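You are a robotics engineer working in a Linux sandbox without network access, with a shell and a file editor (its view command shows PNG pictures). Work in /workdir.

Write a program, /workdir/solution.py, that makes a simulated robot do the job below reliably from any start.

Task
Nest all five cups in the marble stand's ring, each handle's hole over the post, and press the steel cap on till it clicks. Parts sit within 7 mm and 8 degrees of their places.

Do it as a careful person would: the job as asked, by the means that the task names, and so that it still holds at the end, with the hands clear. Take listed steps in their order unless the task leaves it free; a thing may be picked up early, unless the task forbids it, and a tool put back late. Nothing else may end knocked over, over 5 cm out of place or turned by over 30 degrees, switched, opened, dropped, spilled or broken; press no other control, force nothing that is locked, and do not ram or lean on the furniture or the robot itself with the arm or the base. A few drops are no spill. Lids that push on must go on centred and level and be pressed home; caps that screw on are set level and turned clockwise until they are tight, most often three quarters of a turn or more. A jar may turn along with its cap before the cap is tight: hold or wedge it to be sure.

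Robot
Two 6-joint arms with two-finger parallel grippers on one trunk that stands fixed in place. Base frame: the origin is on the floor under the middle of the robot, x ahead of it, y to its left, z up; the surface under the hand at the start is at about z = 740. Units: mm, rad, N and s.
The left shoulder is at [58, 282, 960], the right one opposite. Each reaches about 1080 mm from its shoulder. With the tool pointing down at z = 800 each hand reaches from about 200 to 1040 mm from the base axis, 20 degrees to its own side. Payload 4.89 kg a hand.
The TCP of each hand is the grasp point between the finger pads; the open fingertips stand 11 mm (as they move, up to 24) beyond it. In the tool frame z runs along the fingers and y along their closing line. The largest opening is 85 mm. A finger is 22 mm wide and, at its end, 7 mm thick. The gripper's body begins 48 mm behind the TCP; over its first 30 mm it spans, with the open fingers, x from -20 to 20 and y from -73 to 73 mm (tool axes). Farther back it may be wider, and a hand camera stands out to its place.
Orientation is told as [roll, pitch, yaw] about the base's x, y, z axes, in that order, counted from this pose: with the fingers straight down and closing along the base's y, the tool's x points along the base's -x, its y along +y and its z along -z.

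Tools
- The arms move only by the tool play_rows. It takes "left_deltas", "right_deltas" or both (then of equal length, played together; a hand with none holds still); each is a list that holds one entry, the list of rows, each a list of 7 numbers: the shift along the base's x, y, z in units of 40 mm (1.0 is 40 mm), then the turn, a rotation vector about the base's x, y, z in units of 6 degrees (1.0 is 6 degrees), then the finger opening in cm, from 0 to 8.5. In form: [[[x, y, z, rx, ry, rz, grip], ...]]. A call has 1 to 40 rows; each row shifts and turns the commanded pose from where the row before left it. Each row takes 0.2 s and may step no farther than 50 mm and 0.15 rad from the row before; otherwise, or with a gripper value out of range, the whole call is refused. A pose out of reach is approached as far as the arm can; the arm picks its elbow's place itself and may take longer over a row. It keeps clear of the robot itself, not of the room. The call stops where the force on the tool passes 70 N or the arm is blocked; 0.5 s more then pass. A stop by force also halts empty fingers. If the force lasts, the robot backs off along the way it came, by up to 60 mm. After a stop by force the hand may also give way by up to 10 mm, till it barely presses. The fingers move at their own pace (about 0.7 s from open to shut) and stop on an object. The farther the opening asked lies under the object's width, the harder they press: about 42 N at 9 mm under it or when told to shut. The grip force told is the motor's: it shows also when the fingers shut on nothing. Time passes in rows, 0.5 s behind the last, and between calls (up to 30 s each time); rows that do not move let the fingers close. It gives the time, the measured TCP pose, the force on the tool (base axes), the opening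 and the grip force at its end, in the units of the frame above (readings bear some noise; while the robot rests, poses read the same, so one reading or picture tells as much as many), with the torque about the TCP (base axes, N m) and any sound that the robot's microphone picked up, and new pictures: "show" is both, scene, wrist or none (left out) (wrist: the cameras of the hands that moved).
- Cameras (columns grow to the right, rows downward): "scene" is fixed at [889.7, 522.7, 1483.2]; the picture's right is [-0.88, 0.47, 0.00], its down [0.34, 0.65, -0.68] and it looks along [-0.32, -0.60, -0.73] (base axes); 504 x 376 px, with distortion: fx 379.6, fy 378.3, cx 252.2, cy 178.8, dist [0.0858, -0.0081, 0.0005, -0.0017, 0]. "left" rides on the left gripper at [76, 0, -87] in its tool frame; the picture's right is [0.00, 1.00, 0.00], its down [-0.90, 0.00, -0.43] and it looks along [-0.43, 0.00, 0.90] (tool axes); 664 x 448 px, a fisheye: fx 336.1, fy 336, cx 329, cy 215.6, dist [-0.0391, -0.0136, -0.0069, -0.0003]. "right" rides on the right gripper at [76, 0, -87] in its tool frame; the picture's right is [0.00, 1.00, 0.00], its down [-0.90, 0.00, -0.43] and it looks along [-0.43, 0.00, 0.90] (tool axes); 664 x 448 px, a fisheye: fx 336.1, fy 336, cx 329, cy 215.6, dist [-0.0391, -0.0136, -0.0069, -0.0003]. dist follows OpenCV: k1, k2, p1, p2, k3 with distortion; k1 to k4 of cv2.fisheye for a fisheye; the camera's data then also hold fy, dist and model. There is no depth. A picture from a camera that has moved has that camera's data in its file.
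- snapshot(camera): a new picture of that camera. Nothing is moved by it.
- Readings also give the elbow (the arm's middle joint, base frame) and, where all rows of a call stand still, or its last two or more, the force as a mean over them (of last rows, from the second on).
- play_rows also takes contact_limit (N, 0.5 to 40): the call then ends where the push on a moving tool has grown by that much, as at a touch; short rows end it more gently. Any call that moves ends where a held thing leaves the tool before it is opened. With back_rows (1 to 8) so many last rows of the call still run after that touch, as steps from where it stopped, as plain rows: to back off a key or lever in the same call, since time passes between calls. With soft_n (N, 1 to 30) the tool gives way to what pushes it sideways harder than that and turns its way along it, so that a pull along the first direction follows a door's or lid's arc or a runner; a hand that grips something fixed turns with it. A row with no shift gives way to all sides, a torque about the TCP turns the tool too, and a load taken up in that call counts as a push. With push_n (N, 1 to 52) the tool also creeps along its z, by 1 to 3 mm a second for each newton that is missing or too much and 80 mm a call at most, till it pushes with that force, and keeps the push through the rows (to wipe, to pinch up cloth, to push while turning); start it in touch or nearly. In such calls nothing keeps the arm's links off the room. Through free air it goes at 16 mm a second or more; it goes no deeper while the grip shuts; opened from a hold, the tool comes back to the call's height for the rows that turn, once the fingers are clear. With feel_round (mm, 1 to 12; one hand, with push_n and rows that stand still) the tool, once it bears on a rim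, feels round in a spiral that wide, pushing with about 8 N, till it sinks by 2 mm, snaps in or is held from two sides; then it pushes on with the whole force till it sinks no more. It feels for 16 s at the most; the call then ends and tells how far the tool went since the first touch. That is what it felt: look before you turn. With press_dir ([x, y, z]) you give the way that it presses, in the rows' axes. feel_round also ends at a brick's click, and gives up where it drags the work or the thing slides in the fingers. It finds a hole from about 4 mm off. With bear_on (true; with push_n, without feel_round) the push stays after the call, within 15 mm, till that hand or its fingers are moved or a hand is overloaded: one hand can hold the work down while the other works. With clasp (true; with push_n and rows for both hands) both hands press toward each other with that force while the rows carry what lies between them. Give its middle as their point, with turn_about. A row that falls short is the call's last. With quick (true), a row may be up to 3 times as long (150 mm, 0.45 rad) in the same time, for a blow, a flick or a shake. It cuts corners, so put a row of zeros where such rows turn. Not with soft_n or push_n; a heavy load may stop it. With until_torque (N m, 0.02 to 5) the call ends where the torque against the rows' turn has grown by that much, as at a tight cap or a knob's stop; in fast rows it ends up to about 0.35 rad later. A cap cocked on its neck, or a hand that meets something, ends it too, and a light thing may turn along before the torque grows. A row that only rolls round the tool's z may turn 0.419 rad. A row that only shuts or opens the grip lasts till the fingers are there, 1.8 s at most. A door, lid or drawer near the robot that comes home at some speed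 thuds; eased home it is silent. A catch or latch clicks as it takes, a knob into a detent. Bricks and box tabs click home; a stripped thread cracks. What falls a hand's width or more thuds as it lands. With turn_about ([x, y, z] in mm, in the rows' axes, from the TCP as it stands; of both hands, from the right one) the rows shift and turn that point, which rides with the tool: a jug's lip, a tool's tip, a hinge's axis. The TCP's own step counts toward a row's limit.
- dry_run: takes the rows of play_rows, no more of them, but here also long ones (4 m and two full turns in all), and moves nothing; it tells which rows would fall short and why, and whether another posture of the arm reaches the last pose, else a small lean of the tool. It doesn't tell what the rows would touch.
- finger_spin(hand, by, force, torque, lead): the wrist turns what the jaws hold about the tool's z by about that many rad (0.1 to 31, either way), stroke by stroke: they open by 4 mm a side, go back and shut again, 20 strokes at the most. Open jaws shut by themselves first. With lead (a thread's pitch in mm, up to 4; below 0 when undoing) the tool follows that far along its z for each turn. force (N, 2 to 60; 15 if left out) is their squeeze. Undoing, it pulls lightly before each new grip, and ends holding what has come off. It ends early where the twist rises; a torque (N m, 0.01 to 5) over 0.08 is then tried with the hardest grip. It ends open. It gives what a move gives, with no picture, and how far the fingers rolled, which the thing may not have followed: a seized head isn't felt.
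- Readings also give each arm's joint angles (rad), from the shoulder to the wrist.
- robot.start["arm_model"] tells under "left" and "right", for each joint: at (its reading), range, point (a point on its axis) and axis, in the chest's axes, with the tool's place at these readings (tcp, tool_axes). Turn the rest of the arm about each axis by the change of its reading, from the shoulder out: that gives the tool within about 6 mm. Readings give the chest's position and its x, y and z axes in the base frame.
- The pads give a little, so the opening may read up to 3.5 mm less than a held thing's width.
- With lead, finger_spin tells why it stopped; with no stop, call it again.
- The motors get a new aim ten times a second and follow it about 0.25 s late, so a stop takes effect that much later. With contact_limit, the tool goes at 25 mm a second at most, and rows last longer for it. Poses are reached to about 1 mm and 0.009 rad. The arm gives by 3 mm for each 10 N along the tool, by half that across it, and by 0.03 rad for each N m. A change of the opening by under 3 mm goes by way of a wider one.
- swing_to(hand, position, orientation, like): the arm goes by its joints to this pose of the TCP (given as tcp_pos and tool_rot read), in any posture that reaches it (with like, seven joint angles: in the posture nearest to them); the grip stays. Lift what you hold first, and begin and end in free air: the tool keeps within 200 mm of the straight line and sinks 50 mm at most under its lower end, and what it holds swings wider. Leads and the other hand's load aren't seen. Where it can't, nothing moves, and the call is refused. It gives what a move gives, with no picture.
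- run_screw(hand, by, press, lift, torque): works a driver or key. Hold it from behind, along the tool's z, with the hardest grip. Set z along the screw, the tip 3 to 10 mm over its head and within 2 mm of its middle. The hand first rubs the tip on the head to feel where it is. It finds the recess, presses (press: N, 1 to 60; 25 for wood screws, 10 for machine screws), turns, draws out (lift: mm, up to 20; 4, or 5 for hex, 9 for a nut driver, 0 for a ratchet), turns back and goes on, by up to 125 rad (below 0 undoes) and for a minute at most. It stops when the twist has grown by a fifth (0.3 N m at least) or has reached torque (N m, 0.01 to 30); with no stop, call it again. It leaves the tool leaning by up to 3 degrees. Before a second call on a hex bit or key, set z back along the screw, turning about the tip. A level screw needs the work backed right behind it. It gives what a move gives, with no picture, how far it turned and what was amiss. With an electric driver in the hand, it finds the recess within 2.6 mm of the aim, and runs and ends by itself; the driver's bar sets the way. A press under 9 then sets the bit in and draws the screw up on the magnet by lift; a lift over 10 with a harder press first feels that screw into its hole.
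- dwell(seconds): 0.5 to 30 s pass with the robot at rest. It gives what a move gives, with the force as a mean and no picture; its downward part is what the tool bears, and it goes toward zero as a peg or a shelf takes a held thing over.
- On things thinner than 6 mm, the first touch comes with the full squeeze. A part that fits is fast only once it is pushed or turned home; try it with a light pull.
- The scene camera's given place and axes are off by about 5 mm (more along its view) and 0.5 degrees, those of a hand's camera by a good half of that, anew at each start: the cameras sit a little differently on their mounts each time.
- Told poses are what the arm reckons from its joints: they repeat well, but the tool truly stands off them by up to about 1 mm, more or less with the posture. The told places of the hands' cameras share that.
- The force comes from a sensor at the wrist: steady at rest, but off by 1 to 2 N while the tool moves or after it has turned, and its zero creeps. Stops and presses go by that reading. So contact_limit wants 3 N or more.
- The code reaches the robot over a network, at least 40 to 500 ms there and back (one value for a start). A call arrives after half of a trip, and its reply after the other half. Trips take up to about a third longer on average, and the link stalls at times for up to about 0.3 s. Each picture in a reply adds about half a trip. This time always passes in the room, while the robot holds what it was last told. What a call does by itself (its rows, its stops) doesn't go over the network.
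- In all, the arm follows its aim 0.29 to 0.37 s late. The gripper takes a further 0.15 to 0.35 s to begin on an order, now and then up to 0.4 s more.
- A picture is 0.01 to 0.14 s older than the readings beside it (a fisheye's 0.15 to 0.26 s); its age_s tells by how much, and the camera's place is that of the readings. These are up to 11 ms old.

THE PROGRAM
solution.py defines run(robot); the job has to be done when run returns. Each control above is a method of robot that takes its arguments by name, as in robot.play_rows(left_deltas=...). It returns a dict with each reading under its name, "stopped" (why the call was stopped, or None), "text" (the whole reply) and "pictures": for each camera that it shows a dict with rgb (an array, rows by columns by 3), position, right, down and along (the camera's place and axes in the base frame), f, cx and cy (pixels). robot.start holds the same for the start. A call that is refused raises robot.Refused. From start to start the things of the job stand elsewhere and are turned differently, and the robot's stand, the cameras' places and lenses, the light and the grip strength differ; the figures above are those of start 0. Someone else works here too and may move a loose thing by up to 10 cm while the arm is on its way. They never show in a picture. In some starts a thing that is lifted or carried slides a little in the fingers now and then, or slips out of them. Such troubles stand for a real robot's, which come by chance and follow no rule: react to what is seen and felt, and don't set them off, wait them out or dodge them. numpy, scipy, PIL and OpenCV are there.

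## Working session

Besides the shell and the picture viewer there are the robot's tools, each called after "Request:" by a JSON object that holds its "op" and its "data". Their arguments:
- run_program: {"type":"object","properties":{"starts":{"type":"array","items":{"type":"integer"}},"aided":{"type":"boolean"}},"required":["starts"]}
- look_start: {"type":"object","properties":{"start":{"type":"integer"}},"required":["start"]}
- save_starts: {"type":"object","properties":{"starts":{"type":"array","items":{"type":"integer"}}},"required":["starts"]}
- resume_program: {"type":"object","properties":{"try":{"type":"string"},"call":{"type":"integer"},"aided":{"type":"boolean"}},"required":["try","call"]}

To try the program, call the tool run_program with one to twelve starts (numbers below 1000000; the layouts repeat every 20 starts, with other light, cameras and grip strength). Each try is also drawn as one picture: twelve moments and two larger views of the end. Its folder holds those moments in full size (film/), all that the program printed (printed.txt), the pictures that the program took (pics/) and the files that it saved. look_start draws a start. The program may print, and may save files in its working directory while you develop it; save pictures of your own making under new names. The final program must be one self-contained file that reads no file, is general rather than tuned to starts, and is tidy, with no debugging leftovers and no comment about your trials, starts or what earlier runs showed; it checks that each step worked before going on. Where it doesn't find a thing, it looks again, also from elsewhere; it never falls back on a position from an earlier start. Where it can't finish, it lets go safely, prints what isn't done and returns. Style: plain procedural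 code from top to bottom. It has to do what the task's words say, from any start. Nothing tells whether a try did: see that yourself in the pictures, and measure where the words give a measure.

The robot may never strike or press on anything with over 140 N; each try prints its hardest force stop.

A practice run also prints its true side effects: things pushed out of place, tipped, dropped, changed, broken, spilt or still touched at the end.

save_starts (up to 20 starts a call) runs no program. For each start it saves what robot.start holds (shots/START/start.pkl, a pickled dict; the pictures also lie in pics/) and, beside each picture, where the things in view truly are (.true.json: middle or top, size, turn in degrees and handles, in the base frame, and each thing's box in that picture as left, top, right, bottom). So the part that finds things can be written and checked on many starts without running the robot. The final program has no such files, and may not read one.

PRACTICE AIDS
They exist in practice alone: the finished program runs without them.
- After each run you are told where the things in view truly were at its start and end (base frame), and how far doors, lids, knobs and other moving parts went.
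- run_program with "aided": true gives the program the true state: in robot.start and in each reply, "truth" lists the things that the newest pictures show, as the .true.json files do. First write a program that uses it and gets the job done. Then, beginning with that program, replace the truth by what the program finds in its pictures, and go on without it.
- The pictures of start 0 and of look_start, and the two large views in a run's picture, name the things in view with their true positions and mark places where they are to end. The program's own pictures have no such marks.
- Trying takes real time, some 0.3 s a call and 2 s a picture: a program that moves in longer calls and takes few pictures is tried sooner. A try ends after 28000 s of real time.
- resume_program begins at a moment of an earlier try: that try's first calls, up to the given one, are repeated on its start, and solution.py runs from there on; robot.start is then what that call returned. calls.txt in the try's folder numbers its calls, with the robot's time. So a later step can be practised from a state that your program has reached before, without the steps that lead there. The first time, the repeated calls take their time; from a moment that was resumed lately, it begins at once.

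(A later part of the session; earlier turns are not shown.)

Request:
{"op": "run_program", "data": {"starts": [61,62,63,65,66,67,68,71,77,80], "aided": true}}

```text
start 61: the program ran to its end; ended at 2190 s after 845 calls; force stops 0; side effects: none; picture: runs/013_start61/film.png
truly, at the start (base frame, mm): marble cup stand middle [841.0, 22.0, 788.0], turned 88.0 degrees; black nesting cup middle [845.0, -200.0, 767.0], turned 88.0 degrees; blue nesting cup middle [696.0, 236.0, 768.0], turned -101.0 degrees; purple nesting cup middle [845.0, 200.0, 768.0], turned -21.0 degrees; pink nesting cup middle [780.0, -337.0, 768.0], turned -38.0 degrees; white nesting cup middle [420.0, 231.0, 763.0], turned -107.0 degrees; steel end cap middle [554.0, 66.0, 752.0], turned 152.0 degrees; stand pillar middle [618.0, 402.0, 789.0], turned -90.0 degrees; wafer roll middle [666.0, 402.0, 783.0], turned -90.0 degrees; wafer roll middle [702.0, 402.0, 783.0], turned -90.0 degrees; stand pillar middle [566.0, 402.0, 789.0], turned -90.0 degrees; cream drying mat middle [685.0, -231.0, 742.0], turned -98.0 degrees; wafer roll middle [738.0, 402.0, 783.0], turned -90.0 degrees; wafer roll middle [774.0, 402.0, 783.0], turned -90.0 degrees; purple ice cream ball middle [646.0, 490.0, 771.0], turned 120.0 degrees; blue ice cream ball middle [716.0, 490.0, 771.0], turned -90.0 degrees
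truly, at the end (base frame, mm): marble cup stand middle [778.0, 38.0, 788.0], turned 77.0 degrees; black nesting cup middle [777.0, 37.0, 781.0], turned 77.0 degrees; blue nesting cup middle [776.0, 39.0, 785.0], turned 76.0 degrees; purple nesting cup middle [778.0, 42.0, 789.0], turned 75.0 degrees; pink nesting cup middle [779.0, 45.0, 793.0], turned 77.0 degrees; white nesting cup middle [778.0, 49.0, 797.0], turned 76.0 degrees; steel end cap middle [791.0, 95.0, 836.0], turned 4.0 degrees; stand pillar middle [566.0, 402.0, 789.0], turned -90.0 degrees; pink ice cream ball middle [576.0, 490.0, 771.0], turned -20.0 degrees; stand pillar middle [618.0, 402.0, 789.0], turned -90.0 degrees; purple t-shirt middle [389.0, -657.0, 771.0], its own corners (two of the hem, then the upper outer ends) [[333.0, -736.0, 742.0], [311.0, -562.0, 745.0], [380.0, -591.0, 741.0], [389.0, -679.0, 741.0]], the middle of its top edge [406.0, -583.0, 746.0], 19% lying open; purple ice cream ball middle [646.0, 490.0, 771.0], turned 120.0 degrees; wafer roll middle [666.0, 402.0, 783.0], turned -90.0 degrees; wafer roll middle [702.0, 402.0, 783.0], turned -90.0 degrees; topping board middle [701.0, 450.0, 755.0], turned -90.0 degrees; blue ice cream ball middle [716.0, 490.0, 771.0], turned -90.0 degrees
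[324] cap: it is no longer where it was
[427] cap: it does not go onto the post
[454] cap: the stand is no longer where it was
[677] cap: the arm did not get there
[843] the cap is nowhere to be seen
[845] Not done: cap

start 62: the program ran to its end; ended at 3376 s after 1365 calls; force stops 0; side effects: none; picture: runs/013_start62/film.png
truly, at the start (base frame, mm): marble cup stand middle [730.0, 53.0, 788.0], turned -87.0 degrees; black nesting cup middle [892.0, -134.0, 768.0], turned 6.0 degrees; blue nesting cup middle [904.0, 75.0, 763.0], turned -68.0 degrees; purple nesting cup middle [915.0, 282.0, 763.0], turned -26.0 degrees; pink nesting cup middle [738.0, -120.0, 768.0], turned 112.0 degrees; white nesting cup middle [703.0, 173.0, 754.0], turned 9.0 degrees; steel end cap middle [619.0, 94.0, 752.0], turned 19.0 degrees; stand pillar middle [616.0, 452.0, 789.0], turned -90.0 degrees; stand pillar middle [668.0, 452.0, 789.0], turned -90.0 degrees; wafer roll middle [716.0, 452.0, 783.0], turned -90.0 degrees; green drying mat middle [733.0, 287.0, 742.0], turned -89.0 degrees; cream drying mat middle [754.0, -188.0, 742.0], turned -69.0 degrees; wafer roll middle [752.0, 452.0, 783.0], turned -90.0 degrees; pink ice cream ball middle [626.0, 540.0, 771.0], turned -20.0 degrees; wafer roll middle [788.0, 452.0, 783.0], turned -90.0 degrees; purple ice cream ball middle [696.0, 540.0, 771.0], turned 120.0 degrees
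truly, at the end (base frame, mm): marble cup stand middle [727.0, 52.0, 788.0], turned -89.0 degrees; black nesting cup middle [728.0, 54.0, 781.0], turned -89.0 degrees; blue nesting cup middle [728.0, 51.0, 785.0], turned -89.0 degrees; purple nesting cup middle [728.0, 48.0, 789.0], turned -90.0 degrees; pink nesting cup middle [727.0, 45.0, 793.0], turned -90.0 degrees; white nesting cup middle [727.0, 40.0, 797.0], turned -88.0 degrees; steel end cap middle [426.0, 132.0, 752.0], turned 105.0 degrees; purple t-shirt middle [439.0, -607.0, 771.0], its own corners (two of the hem, then the upper outer ends) [[383.0, -686.0, 742.0], [361.0, -512.0, 745.0], [430.0, -541.0, 741.0], [439.0, -629.0, 741.0]], the middle of its top edge [456.0, -533.0, 746.0], 19% lying open; stand pillar middle [616.0, 452.0, 789.0], turned -90.0 degrees; stand pillar middle [668.0, 452.0, 789.0], turned -90.0 degrees; pink ice cream ball middle [626.0, 540.0, 771.0], turned -20.0 degrees; wafer roll middle [716.0, 452.0, 783.0], turned -90.0 degrees; purple ice cream ball middle [696.0, 540.0, 771.0], turned 120.0 degrees; wafer roll middle [752.0, 452.0, 783.0], turned -90.0 degrees; checked dishcloth middle [701.0, -600.0, 742.0], its own corners [[564.0, -471.0, 741.0], [562.0, -731.0, 741.0], [839.0, -736.0, 741.0], [835.0, -464.0, 741.0]], 97% lying open
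[61] black: it slipped out of the fingers
[149] black: the arm did not get there
[192] black: the arm did not get there
[235] black: the arm did not get there
[275] black: the arm did not get there
[318] black: the arm did not get there
[358] black: the arm did not get there
[440] black: the arm did not get there
[582] white: it slipped out of the fingers
[641] white: it slipped out of the fingers
[732] white: it slipped out of the fingers
[733] white: stopped in row 3 (left hand): the held thing left the tool; the commanded pose is now the measured one
[790] white: it slipped out of the fingers
[857] white: it slipped out of the fingers
[994] cap: it does not go onto the post
[1030] cap: it does not go onto the post
[1057] cap: the stand is no longer where it was
[1060] cap: it slipped out of the fingers
[1165] cap: the arm did not get there
[1363] the cap is nowhere to be seen
[1365] Not done: cap

start 63: the program ran to its end; ended at 625 s after 298 calls; force stops 0; side effects: cup white is still touched; picture: runs/013_start63/film.png
truly, at the start (base frame, mm): marble cup stand middle [633.0, 17.0, 788.0], turned -90.0 degrees; black nesting cup middle [742.0, -277.0, 768.0], turned -117.0 degrees; blue nesting cup middle [782.0, 21.0, 763.0], turned -92.0 degrees; purple nesting cup middle [715.0, 313.0, 768.0], turned 134.0 degrees; pink nesting cup middle [456.0, 94.0, 763.0], turned 156.0 degrees; white nesting cup middle [522.0, 302.0, 750.0], turned 87.0 degrees; steel end cap middle [542.0, -198.0, 757.0], turned 48.0 degrees; green drying mat middle [679.0, 295.0, 742.0], turned -85.0 degrees; cream drying mat middle [679.0, -192.0, 742.0], turned -95.0 degrees; stand pillar middle [516.0, 452.0, 789.0], turned -90.0 degrees; stand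 pillar middle [568.0, 452.0, 789.0], turned -90.0 degrees; wafer roll middle [616.0, 452.0, 783.0], turned -90.0 degrees; wafer roll middle [652.0, 452.0, 783.0], turned -90.0 degrees; wafer roll middle [688.0, 452.0, 783.0], turned -90.0 degrees; wafer roll middle [724.0, 452.0, 783.0], turned -90.0 degrees; topping board middle [651.0, 500.0, 755.0], turned -90.0 degrees
truly, at the end (base frame, mm): marble cup stand middle [633.0, 17.0, 788.0], turned -90.0 degrees; black nesting cup middle [633.0, 19.0, 781.0], turned -90.0 degrees; blue nesting cup middle [633.0, 16.0, 785.0], turned -90.0 degrees; purple nesting cup middle [633.0, 13.0, 789.0], turned -90.0 degrees; pink nesting cup middle [633.0, 9.0, 793.0], turned -91.0 degrees; white nesting cup middle [502.0, 301.0, 824.0], turned 65.0 degrees; steel end cap middle [542.0, -198.0, 757.0], turned 48.0 degrees; stand pillar middle [516.0, 452.0, 789.0], turned -90.0 degrees; stand pillar middle [568.0, 452.0, 789.0], turned -90.0 degrees; green drying mat middle [679.0, 295.0, 742.0], turned -85.0 degrees; wafer roll middle [616.0, 452.0, 783.0], turned -90.0 degrees; wafer roll middle [652.0, 452.0, 783.0], turned -90.0 degrees; wafer roll middle [688.0, 452.0, 783.0], turned -90.0 degrees; pink ice cream ball middle [526.0, 540.0, 771.0], turned -20.0 degrees; topping board middle [651.0, 500.0, 755.0], turned -90.0 degrees; purple ice cream ball middle [596.0, 540.0, 771.0], turned 120.0 degrees
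[162] pink: it slipped out of the fingers
[219] white: it slipped out of the fingers
[220] white: stopped in row 1 (left hand): the held thing left the tool; the commanded pose is now the measured one
[238] white: the arm did not get there
[241] white: the arm did not get there
[244] white: the arm did not get there
[247] white: the arm did not get there
[250] white: the arm did not get there
[253] white: the arm did not get there
[256] white: the arm did not get there
[259] white: the arm did not get there
[262] white: the arm did not get there
[265] white: the arm did not get there
[268] white: the arm did not get there
[271] white: the arm did not get there
[274] white: the arm did not get there
[277] white: the arm did not get there
[280] white: the arm did not get there
[283] white: the arm did not get there
[286] white: the arm did not get there
[289] white: the arm did not get there
[292] the arm did not get there
[295] the arm did not get there
[298] the arm did not get there
[298] Not done: white, cap

start 65: the program ran to its end; ended at 1682 s after 685 calls; force stops 0; side effects: none; picture: runs/013_start65/film.png
truly, at the start (base frame, mm): marble cup stand middle [844.0, 19.0, 788.0], turned 1.0 degrees; black nesting cup middle [523.0, -23.0, 763.0], turned -40.0 degrees; blue nesting cup middle [661.0, 257.0, 768.0], turned -89.0 degrees; purple nesting cup middle [861.0, 153.0, 764.0], turned -11.0 degrees; pink nesting cup middle [723.0, -208.0, 768.0], turned -27.0 degrees; white nesting cup middle [505.0, 285.0, 763.0], turned 41.0 degrees; steel end cap middle [529.0, 110.0, 752.0], turned 41.0 degrees; stand pillar middle [618.0, 452.0, 789.0], turned -90.0 degrees; wafer roll middle [666.0, 452.0, 783.0], turned -90.0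 degrees; wafer roll middle [702.0, 452.0, 783.0], turned -90.0 degrees; stand pillar middle [566.0, 452.0, 789.0], turned -90.0 degrees; wafer roll middle [738.0, 452.0, 783.0], turned -90.0 degrees; wafer roll middle [774.0, 452.0, 783.0], turned -90.0 degrees; green drying mat middle [669.0, 255.0, 742.0], turned -83.0 degrees; topping board middle [701.0, 500.0, 755.0], turned -90.0 degrees; purple ice cream ball middle [646.0, 540.0, 771.0], turned 120.0 degrees
truly, at the end (base frame, mm): marble cup stand middle [844.0, 21.0, 788.0], turned 0.0 degrees; black nesting cup middle [841.0, 20.0, 781.0], turned 0.0 degrees; blue nesting cup middle [844.0, 21.0, 785.0], turned 1.0 degrees; purple nesting cup middle [848.0, 21.0, 789.0], turned 0.0 degrees; pink nesting cup middle [853.0, 21.0, 793.0], turned -1.0 degrees; white nesting cup middle [856.0, 21.0, 797.0], turned 0.0 degrees; steel end cap middle [902.0, 20.0, 836.0], turned -93.0 degrees; stand pillar middle [566.0, 452.0, 789.0], turned -90.0 degrees; purple t-shirt middle [389.0, -607.0, 771.0], its own corners (two of the hem, then the upper outer ends) [[333.0, -686.0, 742.0], [311.0, -512.0, 745.0], [380.0, -541.0, 741.0], [389.0, -629.0, 741.0]], the middle of its top edge [406.0, -533.0, 746.0], 19% lying open; stand pillar middle [618.0, 452.0, 789.0], turned -90.0 degrees; pink ice cream ball middle [576.0, 540.0, 771.0], turned -20.0 degrees; wafer roll middle [666.0, 452.0, 783.0], turned -90.0 degrees; purple ice cream ball middle [646.0, 540.0, 771.0], turned 120.0 degrees; wafer roll middle [702.0, 452.0, 783.0], turned -90.0 degrees; checked dishcloth middle [651.0, -600.0, 742.0], its own corners [[514.0, -471.0, 741.0], [512.0, -731.0, 741.0], [789.0, -736.0, 741.0], [785.0, -464.0,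 741.0]], 97% lying open; topping board middle [701.0, 500.0, 755.0], turned -90.0 degrees
[158] purple: it slipped out of the fingers
[384] cap: it slipped out of the fingers
[434] cap: it slipped out of the fingers
[435] cap: stopped in row 1 (left hand): the held thing left the tool; the commanded pose is now the measured one
[683] the cap is nowhere to be seen
[685] Not done: cap

start 66: the program ran to its end; ended at 927 s after 359 calls; force stops 0; side effects: none; picture: runs/013_start66/film.png
truly, at the start (base frame, mm): marble cup stand middle [443.0, 38.0, 788.0], turned -71.0 degrees; black nesting cup middle [656.0, -232.0, 768.0], turned -174.0 degrees; blue nesting cup middle [584.0, 242.0, 768.0], turned -99.0 degrees; purple nesting cup middle [712.0, 224.0, 768.0], turned 62.0 degrees; pink nesting cup middle [724.0, -59.0, 763.0], turned 40.0 degrees; white nesting cup middle [401.0, 282.0, 749.0], turned 129.0 degrees; steel end cap middle [439.0, -302.0, 752.0], turned 90.0 degrees; green drying mat middle [592.0, 240.0, 742.0], turned -93.0 degrees; stand pillar middle [568.0, 402.0, 789.0], turned -90.0 degrees; wafer roll middle [616.0, 402.0, 783.0], turned -90.0 degrees; wafer roll middle [652.0, 402.0, 783.0], turned -90.0 degrees; stand pillar middle [516.0, 402.0, 789.0], turned -90.0 degrees; wafer roll middle [688.0, 402.0, 783.0], turned -90.0 degrees; wafer roll middle [724.0, 402.0, 783.0], turned -90.0 degrees; topping board middle [651.0, 450.0, 755.0], turned -90.0 degrees; purple ice cream ball middle [596.0, 490.0, 771.0], turned 120.0 degrees
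truly, at the end (base frame, mm): marble cup stand middle [443.0, 38.0, 788.0], turned -71.0 degrees; black nesting cup middle [442.0, 41.0, 781.0], turned -70.0 degrees; blue nesting cup middle [444.0, 37.0, 785.0], turned -70.0 degrees; purple nesting cup middle [445.0, 34.0, 789.0], turned -71.0 degrees; pink nesting cup middle [447.0, 29.0, 793.0], turned -71.0 degrees; white nesting cup middle [448.0, 26.0, 797.0], turned -71.0 degrees; steel end cap middle [439.0, -302.0, 752.0], turned 90.0 degrees; stand pillar middle [516.0, 402.0, 789.0], turned -90.0 degrees; stand pillar middle [568.0, 402.0, 789.0], turned -90.0 degrees; pink ice cream ball middle [526.0, 490.0, 771.0], turned -20.0 degrees; wafer roll middle [616.0, 402.0, 783.0], turned -90.0 degrees; purple ice cream ball middle [596.0, 490.0, 771.0], turned 120.0 degrees; purple t-shirt middle [339.0, -657.0, 771.0], its own corners (two of the hem, then the upper outer ends) [[283.0, -736.0, 742.0], [261.0, -562.0, 745.0], [330.0, -591.0, 741.0], [339.0, -679.0, 741.0]], the middle of its top edge [356.0, -583.0, 746.0], 19% lying open; wafer roll middle [652.0, 402.0, 783.0], turned -90.0 degrees; blue ice cream ball middle [666.0, 490.0, 771.0], turned -90.0 degrees; topping board middle [651.0, 450.0, 755.0], turned -90.0 degrees
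[357] the cap is nowhere to be seen
[359] Not done: cap

start 67: the program ran to its end; ended at 4243 s after 1778 calls; force stops 0; side effects: none; picture: runs/013_start67/film.png
truly, at the start (base frame, mm): marble cup stand middle [857.0, 28.0, 788.0], turned -99.0 degrees; black nesting cup middle [884.0, -175.0, 764.0], turned 9.0 degrees; blue nesting cup middle [667.0, 256.0, 768.0], turned 89.0 degrees; purple nesting cup middle [891.0, 229.0, 763.0], turned -107.0 degrees; pink nesting cup middle [675.0, -313.0, 768.0], turned -127.0 degrees; white nesting cup middle [574.0, 133.0, 768.0], turned -105.0 degrees; steel end cap middle [431.0, -262.0, 752.0], turned -92.0 degrees; stand pillar middle [566.0, 402.0, 789.0], turned -90.0 degrees; stand pillar middle [618.0, 402.0, 789.0], turned -90.0 degrees; cream drying mat middle [715.0, -271.0, 742.0], turned -75.0 degrees; wafer roll middle [666.0, 402.0, 783.0], turned -90.0 degrees; green drying mat middle [686.0, 243.0, 742.0], turned -88.0 degrees; wafer roll middle [702.0, 402.0, 783.0], turned -90.0 degrees; wafer roll middle [738.0, 402.0, 783.0], turned -90.0 degrees; wafer roll middle [774.0, 402.0, 783.0], turned -90.0 degrees; pink ice cream ball middle [576.0, 490.0, 771.0], turned -20.0 degrees
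truly, at the end (base frame, mm): marble cup stand middle [923.0, -44.0, 788.0], turned -98.0 degrees; black nesting cup middle [924.0, -41.0, 781.0], turned -98.0 degrees; blue nesting cup middle [923.0, -45.0, 785.0], turned -99.0 degrees; purple nesting cup middle [922.0, -47.0, 789.0], turned -98.0 degrees; pink nesting cup middle [921.0, -52.0, 793.0], turned -98.0 degrees; white nesting cup middle [921.0, -55.0, 797.0], turned -99.0 degrees; steel end cap middle [431.0, -262.0, 752.0], turned -92.0 degrees; stand pillar middle [566.0, 402.0, 789.0], turned -90.0 degrees; pink ice cream ball middle [576.0, 490.0, 771.0], turned -20.0 degrees; stand pillar middle [618.0, 402.0, 789.0], turned -90.0 degrees; purple t-shirt middle [389.0, -657.0, 771.0], its own corners (two of the hem, then the upper outer ends) [[333.0, -736.0, 742.0], [311.0, -562.0, 745.0], [380.0, -591.0, 741.0], [389.0, -679.0, 741.0]], the middle of its top edge [406.0, -583.0, 746.0], 19% lying open; purple ice cream ball middle [646.0, 490.0, 771.0], turned 120.0 degrees; wafer roll middle [666.0, 402.0, 783.0], turned -90.0 degrees; wafer roll middle [702.0, 402.0, 783.0], turned -90.0 degrees; topping board middle [701.0, 450.0, 755.0], turned -90.0 degrees; blue ice cream ball middle [716.0, 490.0, 771.0], turned -90.0 degrees
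[409] cap: the arm did not get there
[542] cap: the arm did not get there
[637] cap: the arm did not get there
[742] cap: the arm did not get there
[847] cap: the arm did not get there
[961] cap: the arm did not get there
[1066] cap: the arm did not get there
[1189] cap: the arm did not get there
[1293] cap: the arm did not get there
[1407] cap: the arm did not get there
[1512] cap: the arm did not get there
[1626] cap: the arm did not get there
[1776] the cap is nowhere to be seen
[1778] Not done: cap

start 68: the program ran to its end; ended at 1817 s after 628 calls; force stops 0; side effects: none; picture: runs/013_start68/film.png
truly, at the start (base frame, mm): marble cup stand middle [838.0, 87.0, 788.0], turned 168.0 degrees; black nesting cup middle [441.0, 2.0, 763.0], turned -126.0 degrees; blue nesting cup middle [769.0, 343.0, 768.0], turned -90.0 degrees; purple nesting cup middle [890.0, 355.0, 768.0], turned 101.0 degrees; pink nesting cup middle [643.0, 131.0, 763.0], turned -65.0 degrees; white nesting cup middle [556.0, 317.0, 763.0], turned -38.0 degrees; steel end cap middle [825.0, -184.0, 757.0], turned -62.0 degrees; cream drying mat middle [723.0, -176.0, 742.0], turned -114.0 degrees; stand pillar middle [616.0, 502.0, 789.0], turned -90.0 degrees; stand pillar middle [668.0, 502.0, 789.0], turned -90.0 degrees; wafer roll middle [716.0, 502.0, 783.0], turned -90.0 degrees; wafer roll middle [752.0, 502.0, 783.0], turned -90.0 degrees; pink ice cream ball middle [626.0, 590.0, 771.0], turned -20.0 degrees; wafer roll middle [788.0, 502.0, 783.0], turned -90.0 degrees; purple ice cream ball middle [696.0, 590.0, 771.0], turned 120.0 degrees; wafer roll middle [824.0, 502.0, 783.0], turned -90.0 degrees
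truly, at the end (base frame, mm): marble cup stand middle [838.0, 87.0, 788.0], turned 168.0 degrees; black nesting cup middle [841.0, 86.0, 781.0], turned 169.0 degrees; blue nesting cup middle [837.0, 88.0, 785.0], turned 168.0 degrees; purple nesting cup middle [834.0, 88.0, 789.0], turned 168.0 degrees; pink nesting cup middle [830.0, 89.0, 793.0], turned 168.0 degrees; white nesting cup middle [826.0, 90.0, 797.0], turned 168.0 degrees; steel end cap middle [781.0, 99.0, 835.0], turned -135.0 degrees; purple t-shirt middle [439.0, -557.0, 771.0], its own corners (two of the hem, then the upper outer ends) [[383.0, -636.0, 742.0], [361.0, -462.0, 745.0], [430.0, -491.0, 741.0], [439.0, -579.0, 741.0]], the middle of its top edge [456.0, -483.0, 746.0], 19% lying open; stand pillar middle [616.0, 502.0, 789.0], turned -90.0 degrees; stand pillar middle [668.0, 502.0, 789.0], turned -90.0 degrees; pink ice cream ball middle [626.0, 590.0, 771.0], turned -20.0 degrees; wafer roll middle [716.0, 502.0, 783.0], turned -90.0 degrees; purple ice cream ball middle [696.0, 590.0, 771.0], turned 120.0 degrees; checked dishcloth middle [701.0, -550.0, 742.0], its own corners [[564.0, -421.0, 741.0], [562.0, -681.0, 741.0], [839.0, -686.0, 741.0], [835.0, -414.0, 741.0]], 97% lying open; wafer roll middle [752.0, 502.0, 783.0], turned -90.0 degrees
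[390] white: the arm did not get there
[511] cap: the arm did not get there
[615] cap: the arm did not get there
[628] The five cups are nested and the cap has clicked home.

start 71: the program ran to its end; ended at 899 s after 372 calls; force stops 0; side effects: none; picture: runs/013_start71/film.png
truly, at the start (base frame, mm): marble cup stand middle [408.0, 87.0, 788.0], turned 98.0 degrees; black nesting cup middle [607.0, -235.0, 768.0], turned -59.0 degrees; blue nesting cup middle [376.0, 280.0, 763.0], turned 178.0 degrees; purple nesting cup middle [742.0, 368.0, 768.0], turned 96.0 degrees; pink nesting cup middle [836.0, 72.0, 763.0], turned -57.0 degrees; white nesting cup middle [562.0, 94.0, 763.0], turned 150.0 degrees; steel end cap middle [623.0, 206.0, 752.0], turned -73.0 degrees; stand pillar middle [568.0, 502.0, 789.0], turned -90.0 degrees; stand pillar middle [516.0, 502.0, 789.0], turned -90.0 degrees; wafer roll middle [616.0, 502.0, 783.0], turned -90.0 degrees; wafer roll middle [652.0, 502.0, 783.0], turned -90.0 degrees; purple ice cream ball middle [596.0, 590.0, 771.0], turned 120.0 degrees; pink ice cream ball middle [526.0, 590.0, 771.0], turned -20.0 degrees; wafer roll middle [688.0, 502.0, 783.0], turned -90.0 degrees; blue ice cream ball middle [666.0, 590.0, 771.0], turned -90.0 degrees; topping board middle [651.0, 550.0, 755.0], turned -90.0 degrees
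truly, at the end (base frame, mm): marble cup stand middle [408.0, 87.0, 788.0], turned 98.0 degrees; black nesting cup middle [409.0, 84.0, 781.0], turned 99.0 degrees; blue nesting cup middle [409.0, 88.0, 785.0], turned 98.0 degrees; purple nesting cup middle [409.0, 90.0, 789.0], turned 98.0 degrees; pink nesting cup middle [408.0, 95.0, 793.0], turned 99.0 degrees; white nesting cup middle [407.0, 97.0, 797.0], turned 98.0 degrees; steel end cap middle [623.0, 206.0, 752.0], turned -73.0 degrees; stand pillar middle [516.0, 502.0, 789.0], turned -90.0 degrees; purple t-shirt middle [339.0, -557.0, 771.0], its own corners (two of the hem, then the upper outer ends) [[283.0, -636.0, 742.0], [261.0, -462.0, 745.0], [330.0, -491.0, 741.0], [339.0, -579.0, 741.0]], the middle of its top edge [356.0, -483.0, 746.0], 19% lying open; stand pillar middle [568.0, 502.0, 789.0], turned -90.0 degrees; pink ice cream ball middle [526.0, 590.0, 771.0], turned -20.0 degrees; wafer roll middle [616.0, 502.0, 783.0], turned -90.0 degrees; wafer roll middle [652.0, 502.0, 783.0], turned -90.0 degrees; purple ice cream ball middle [596.0, 590.0, 771.0], turned 120.0 degrees; checked dishcloth middle [601.0, -550.0, 742.0], its own corners [[464.0, -421.0, 741.0], [462.0, -681.0, 741.0], [739.0, -686.0, 741.0], [735.0, -414.0, 741.0]], 97% lying open; wafer roll middle [688.0, 502.0, 783.0], turned -90.0 degrees
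[49] black: it slipped out of the fingers
[65] black: it slipped out of the fingers
[370] the cap is nowhere to be seen
[372] Not done: cap

start 77: the program ran to its end; ended at 1101 s after 427 calls; force stops 0; side effects: none; picture: runs/013_start77/film.png
truly, at the start (base frame, mm): marble cup stand middle [511.0, -98.0, 788.0], turned -145.0 degrees; black nesting cup middle [718.0, -272.0, 768.0], turned -145.0 degrees; blue nesting cup middle [773.0, -74.0, 763.0], turned -117.0 degrees; purple nesting cup middle [754.0, 184.0, 767.0], turned -103.0 degrees; pink nesting cup middle [550.0, -358.0, 771.0], turned 91.0 degrees; white nesting cup middle [585.0, 229.0, 768.0], turned 7.0 degrees; steel end cap middle [463.0, -348.0, 751.0], turned 131.0 degrees; green drying mat middle [599.0, 194.0, 742.0], turned -97.0 degrees; checked dishcloth middle [601.0, -700.0, 742.0], its own corners [[464.0, -571.0, 741.0], [463.0, -831.0, 741.0], [740.0, -836.0, 741.0], [735.0, -564.0, 741.0]], 97% lying open; wafer roll middle [616.0, 352.0, 783.0], turned -90.0 degrees; wafer roll middle [652.0, 352.0, 783.0], turned -90.0 degrees; stand pillar middle [568.0, 352.0, 789.0], turned -90.0 degrees; wafer roll middle [688.0, 352.0, 783.0], turned -90.0 degrees; purple t-shirt middle [339.0, -707.0, 771.0], its own corners (two of the hem, then the upper outer ends) [[283.0, -786.0, 742.0], [262.0, -612.0, 745.0], [330.0, -641.0, 741.0], [339.0, -728.0, 741.0]], the middle of its top edge [357.0, -632.0, 746.0], 19% lying open; wafer roll middle [724.0, 352.0, 783.0], turned -90.0 degrees; stand pillar middle [516.0, 352.0, 789.0], turned -90.0 degrees
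truly, at the end (base frame, mm): marble cup stand middle [511.0, -98.0, 788.0], turned -145.0 degrees; black nesting cup middle [513.0, -97.0, 781.0], turned -145.0 degrees; blue nesting cup middle [511.0, -98.0, 785.0], turned -146.0 degrees; purple nesting cup middle [509.0, -100.0, 789.0], turned -145.0 degrees; pink nesting cup middle [505.0, -103.0, 793.0], turned -145.0 degrees; white nesting cup middle [502.0, -105.0, 797.0], turned -145.0 degrees; steel end cap middle [463.0, -348.0, 751.0], turned 131.0 degrees; stand pillar middle [516.0, 352.0, 789.0], turned -90.0 degrees; pink ice cream ball middle [526.0, 440.0, 771.0], turned -20.0 degrees; stand pillar middle [568.0, 352.0, 789.0], turned -90.0 degrees; purple ice cream ball middle [596.0, 440.0, 771.0], turned 120.0 degrees; wafer roll middle [616.0, 352.0, 783.0], turned -90.0 degrees; wafer roll middle [652.0, 352.0, 783.0], turned -90.0 degrees; blue ice cream ball middle [666.0, 440.0, 771.0], turned -90.0 degrees; topping board middle [651.0, 400.0, 755.0], turned -90.0 degrees; purple t-shirt middle [339.0, -707.0, 771.0], its own corners (two of the hem, then the upper outer ends) [[283.0, -786.0, 742.0], [262.0, -612.0, 745.0], [330.0, -641.0, 741.0], [339.0, -728.0, 741.0]], the middle of its top edge [357.0, -632.0, 746.0], 19% lying open
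[425] the cap is nowhere to be seen
[427] Not done: cap

start 80: the program ran to its end; ended at 969 s after 365 calls; force stops 0; side effects: none; picture: runs/013_start80/film.png
truly, at the start (base frame, mm): marble cup stand middle [560.0, -30.0, 788.0], turned -157.0 degrees; black nesting cup middle [842.0, -96.0, 763.0], turned -153.0 degrees; blue nesting cup middle [670.0, 186.0, 768.0], turned -99.0 degrees; purple nesting cup middle [810.0, 236.0, 770.0], turned 147.0 degrees; pink nesting cup middle [630.0, -406.0, 763.0], turned -144.0 degrees; white nesting cup middle [556.0, 223.0, 768.0], turned 97.0 degrees; steel end cap middle [694.0, -43.0, 752.0], turned -50.0 degrees; green drying mat middle [678.0, 183.0, 742.0], turned -93.0 degrees; cream drying mat middle [675.0, -286.0, 742.0], turned -91.0 degrees; wafer roll middle [666.0, 352.0, 783.0], turned -90.0 degrees; stand pillar middle [618.0, 352.0, 789.0], turned -90.0 degrees; wafer roll middle [702.0, 352.0, 783.0], turned -90.0 degrees; wafer roll middle [738.0, 352.0, 783.0], turned -90.0 degrees; stand pillar middle [566.0, 352.0, 789.0], turned -90.0 degrees; wafer roll middle [774.0, 352.0, 783.0], turned -90.0 degrees; topping board middle [701.0, 400.0, 755.0], turned -90.0 degrees
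truly, at the end (base frame, mm): marble cup stand middle [560.0, -30.0, 788.0], turned -157.0 degrees; black nesting cup middle [564.0, -29.0, 781.0], turned -157.0 degrees; blue nesting cup middle [560.0, -31.0, 785.0], turned -157.0 degrees; purple nesting cup middle [556.0, -32.0, 789.0], turned -157.0 degrees; pink nesting cup middle [553.0, -35.0, 793.0], turned -157.0 degrees; white nesting cup middle [549.0, -35.0, 797.0], turned -158.0 degrees; steel end cap middle [507.0, -53.0, 835.0], turned -110.0 degrees; stand pillar middle [566.0, 352.0, 789.0], turned -90.0 degrees; pink ice cream ball middle [576.0, 440.0, 771.0], turned -20.0 degrees; stand pillar middle [618.0, 352.0, 789.0], turned -90.0 degrees; purple ice cream ball middle [646.0, 440.0, 771.0], turned 120.0 degrees; wafer roll middle [666.0, 352.0, 783.0], turned -90.0 degrees; purple t-shirt middle [389.0, -707.0, 771.0], its own corners (two of the hem, then the upper outer ends) [[333.0, -786.0, 742.0], [311.0, -612.0, 745.0], [380.0, -641.0, 741.0], [389.0, -729.0, 741.0]], the middle of its top edge [406.0, -633.0, 746.0], 19% lying open; wafer roll middle [702.0, 352.0, 783.0], turned -90.0 degrees; blue ice cream ball middle [716.0, 440.0, 771.0], turned -90.0 degrees; topping board middle [701.0, 400.0, 755.0], turned -90.0 degrees
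[46] black: it slipped out of the fingers
[47] black: stopped in row 1 (left hand): the held thing left the tool; the commanded pose is now the measured one
[365] The five cups are nested and the cap has clicked home.
```

```bash
cd /workdir; ls; ls runs | tail -20; wc -l src/*.py; cat src/e_motion.py
```

```text
build.sh
dev
lst.py
pics
runs
shots
solution.py
src
start0
008_start4
009_start60
009_start62
010_start60
011_start100
011_start120
011_start60
011_start80
012_start60
012_start80
013_start61
013_start62
013_start63
013_start65
013_start66
013_start67
013_start68
013_start71
013_start77
013_start80
   68 src/a_base.py
  115 src/b_shapes.py
  198 src/c_vision.py
  100 src/d_find.py
  156 src/e_motion.py
  117 src/f_plan.py
  344 src/g_job.py
 1098 total


# ---------------------------------------------------------------- moving and looking

HAND_DOWN = pose(turn=np.pi * Y)
FULL_STRETCH, FULL_ROLL, FULL_OPEN = 806.0, 2.92, 85.0
HOVER, LIFT = 70.0, 60.0  # the straight stretches before a grasp and above a seat
CORNER, CELL, MAP_SIZE = np.array([150.0, -800.0]), 4.0, (250, 400)  # maps of the table

now = SimpleNamespace()  # the robot, its last reply, and what is known about the room


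class Setback(Exception):
    """A step did not go as planned."""


def tool_pose(hand):
    turn = Rotation.from_euler("xyz", now.reply[hand + "_tool_rot"]).as_rotvec()
    return pose(now.reply[hand + "_tcp_pos"], turn) @ HAND_DOWN


def width(hand):
    return now.reply[hand + "_gripper_width"]


def arm(hand, T):
    """For tool poses: the arm's stretch, its last joint's roll, its level direction, and the forearm's end."""
    shoulder = np.array([60, 420 * SIDE[hand], 960])
    wrist = T[..., :3, 3] - 242 * T[..., :3, 2] - shoulder
    aside = np.arcsin(np.minimum(1, 134 / norm(wrist[..., :2], axis=-1)))
    swing = np.arctan2(wrist[..., 1], wrist[..., 0]) + SIDE[hand] * aside
    out = np.stack([np.cos(swing), np.sin(swing), 0 * swing], -1)
    link = unit(np.cross(T[..., :3, 2], np.cross(Z, out)))
    end = wrist - 100 * link
    roll = np.arctan2(-(T[..., :3, 1] * link).sum(-1), -(T[..., :3, 0] * link).sum(-1))
    return np.hypot((end * out).sum(-1), end[..., 2]), roll, out, end + shoulder


def attitude(hand, T):
    """The tool's yaw, counted on the way that the wrist can turn, and its lean after that yaw."""
    lean = unit(np.cross(-Z, T[:3, 2])) * (np.pi - tilt(T))
    _, roll, out, _ = arm(hand, T)
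    about = np.arctan2(out[1], out[0]) + roll
    yaw = about + wrap(heading(pose(turn=-lean) @ T @ HAND_DOWN) - about)
    return np.r_[yaw, carry(pose(turn=-yaw * Z), lean)]


def hand_points(opening, closed=None):
    """Points round the gripper and its camera, in the tool's frame; all but the fingers' leave some room."""
    y, z = opening / 2, tip_reach(opening if closed is None else closed)
    both = [(11, y, z), (11, y + 7, z), (11, y + 13, z - 15), (25, y + 20, z - 35), (25, y + 38, z - 45),
            (25, 70, -75), (28, 20, -40), (40, 40, -150), (70, 20, -242), (20, 70, -242)]
    half = both + [(-x, y, z) for x, y, z in both] + [(60, 20, -74), (82, 20, -74), (104, 20, -78), (104, 20, -120),
                                                      (-62, 22, -76), (-62, 22, -125)]
    return np.vstack([half, np.array(half) * [1, -1, 1]])


def cells(points):
    at = np.clip((points[..., :2] - CORNER) / CELL, 0, np.subtract(MAP_SIZE, 1)).astype(int)
    return at[..., 0], at[..., 1]


def height_map(*without):
    """How high things reach over each cell of the table, leaving out the named parts."""
    heights = now.clutter.copy()
    for name, T in now.place.items():
        if name not in without:
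            points = carry(T, SHAPES[name]["edges"][:, 0])
            np.maximum.at(heights, cells(points), points[:, 2])
    return cv2.dilate(heights, np.ones((5, 5)))


def play(hand, poses, step=45.0, **options):
    """Move the tool straight through the poses, by step mm a row; gives the reason if it stops early."""
    rows, at = [], tool_pose(hand)
    for T in poses:
        shift, turn = T[:3, 3] - at[:3, 3], rotvec(T @ inv(at))
        count = int(max(norm(shift), 330 * norm(turn)) / step) + 1
        rows += [np.r_[shift / count / 40, turn / count / np.radians(6), now.grip[hand] / 10].round(5).tolist()] * count
        at = T
    for first in range(0, len(rows), 40):
        now.reply = now.robot.play_rows(**{hand + "_deltas": [rows[first:first + 40]]}, **options)
        if now.reply["stopped"]:
            break
    if now.load and width(hand) < now.load.width / 2:
        now.place[now.load.name] = resting(now.load.name, tool_pose(hand) @ now.load.pose)
        now.load = None
        raise Setback("it slipped out of the fingers")
    return now.reply["stopped"]


def move(hand, poses, step=45.0):
    if play(hand, poses, step):
        raise Setback(now.reply["stopped"])


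def settle(hand, T):
    """Move a short way to a pose, and correct what the joints' friction leaves over."""
    for _ in range(4):
        move(hand, [T, T], 15)
        if norm(tool_pose(hand)[:2, 3] - T[:2, 3]) < 0.5:
            break


def set_grip(hand, opening):
    if opening != now.grip[hand]:
        now.grip[hand] = opening
        play(hand, [tool_pose(hand)] * 4)


def parking(hand):
    return pose((400, 430 * SIDE[hand], 1030)) @ HAND_DOWN


def travel(hand, target, opening=None):
    """Rise, cross above everything and come down to the target; the other hand makes room first."""
    if hand != now.hand:
        travel(now.hand, parking(now.hand), FULL_OPEN)
        now.hand = hand
    start, points, pivot = tool_pose(hand), hand_points(max(width(hand), opening or 0), 0), np.zeros(3)
    if now.load:
        points = np.vstack([points, carry(now.load.pose, SHAPES[now.load.name]["edges"][::5, 0])])
        pivot = middle(now.load.name, now.load.pose)
    a, b = (np.r_[attitude(hand, T), carry(T, pivot)] for T in (start, target))
    way = np.array([pose(v[4:], v[0] * Z) @ pose(turn=v[1:4]) @ HAND_DOWN @ pose(-pivot)
                    for v in np.linspace(a, b, int(max(norm(b[4:] - a[4:]) / 28, norm(b[:4] - a[:4]) / 0.08)) + 2)])
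    swept = carry(way, points)
    ground = height_map(now.load and now.load.name)[cells(swept)]
    clear = np.maximum(ground + 12, TABLE + (70 if now.load else 112))
    way[:, 2, 3] = np.maximum(way[:, 2, 3], (way[:, 2, 3] + (clear - swept[..., 2]).max(1)).max())
    front = swept[..., 0].max(1)
    way[:, 0, 3] -= np.maximum(0, front - max(now.wall, front[0], front[-1]))
    for _ in range(3):
        stretch, _, out, _ = arm(hand, way)
        way[:, :3, 3] -= np.maximum(0, stretch - FULL_STRETCH)[:, None] * out
    move(hand, [way[0], way[0]], 30)
    if opening is not None:
        now.grip[hand] = opening
    move(hand, [*(way[1:] if now.load else way[len(way) % 2::2]), way[-1], way[-1], target, target], 32 if now.load else 49)
    off = inv(target) @ tool_pose(hand)
    if norm(off[:3, 3]) > 8 or norm(rotvec(off)) > 0.08:
        raise Setback("the arm did not get there")


def shoot(hand):
    """A picture of the hand's camera at rest, with the tool's pose and the opening."""
    play(hand, [tool_pose(hand)], show="wrist")
    return now.reply["pictures"][hand], tool_pose(hand), width(hand)


def develop(hand, picture, tool, opening):
    return make_view(picture, tool @ now.mount[hand], now.mount[hand], opening, now.grey[hand])


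def look(hand):
    return develop(hand, *shoot(hand))
```

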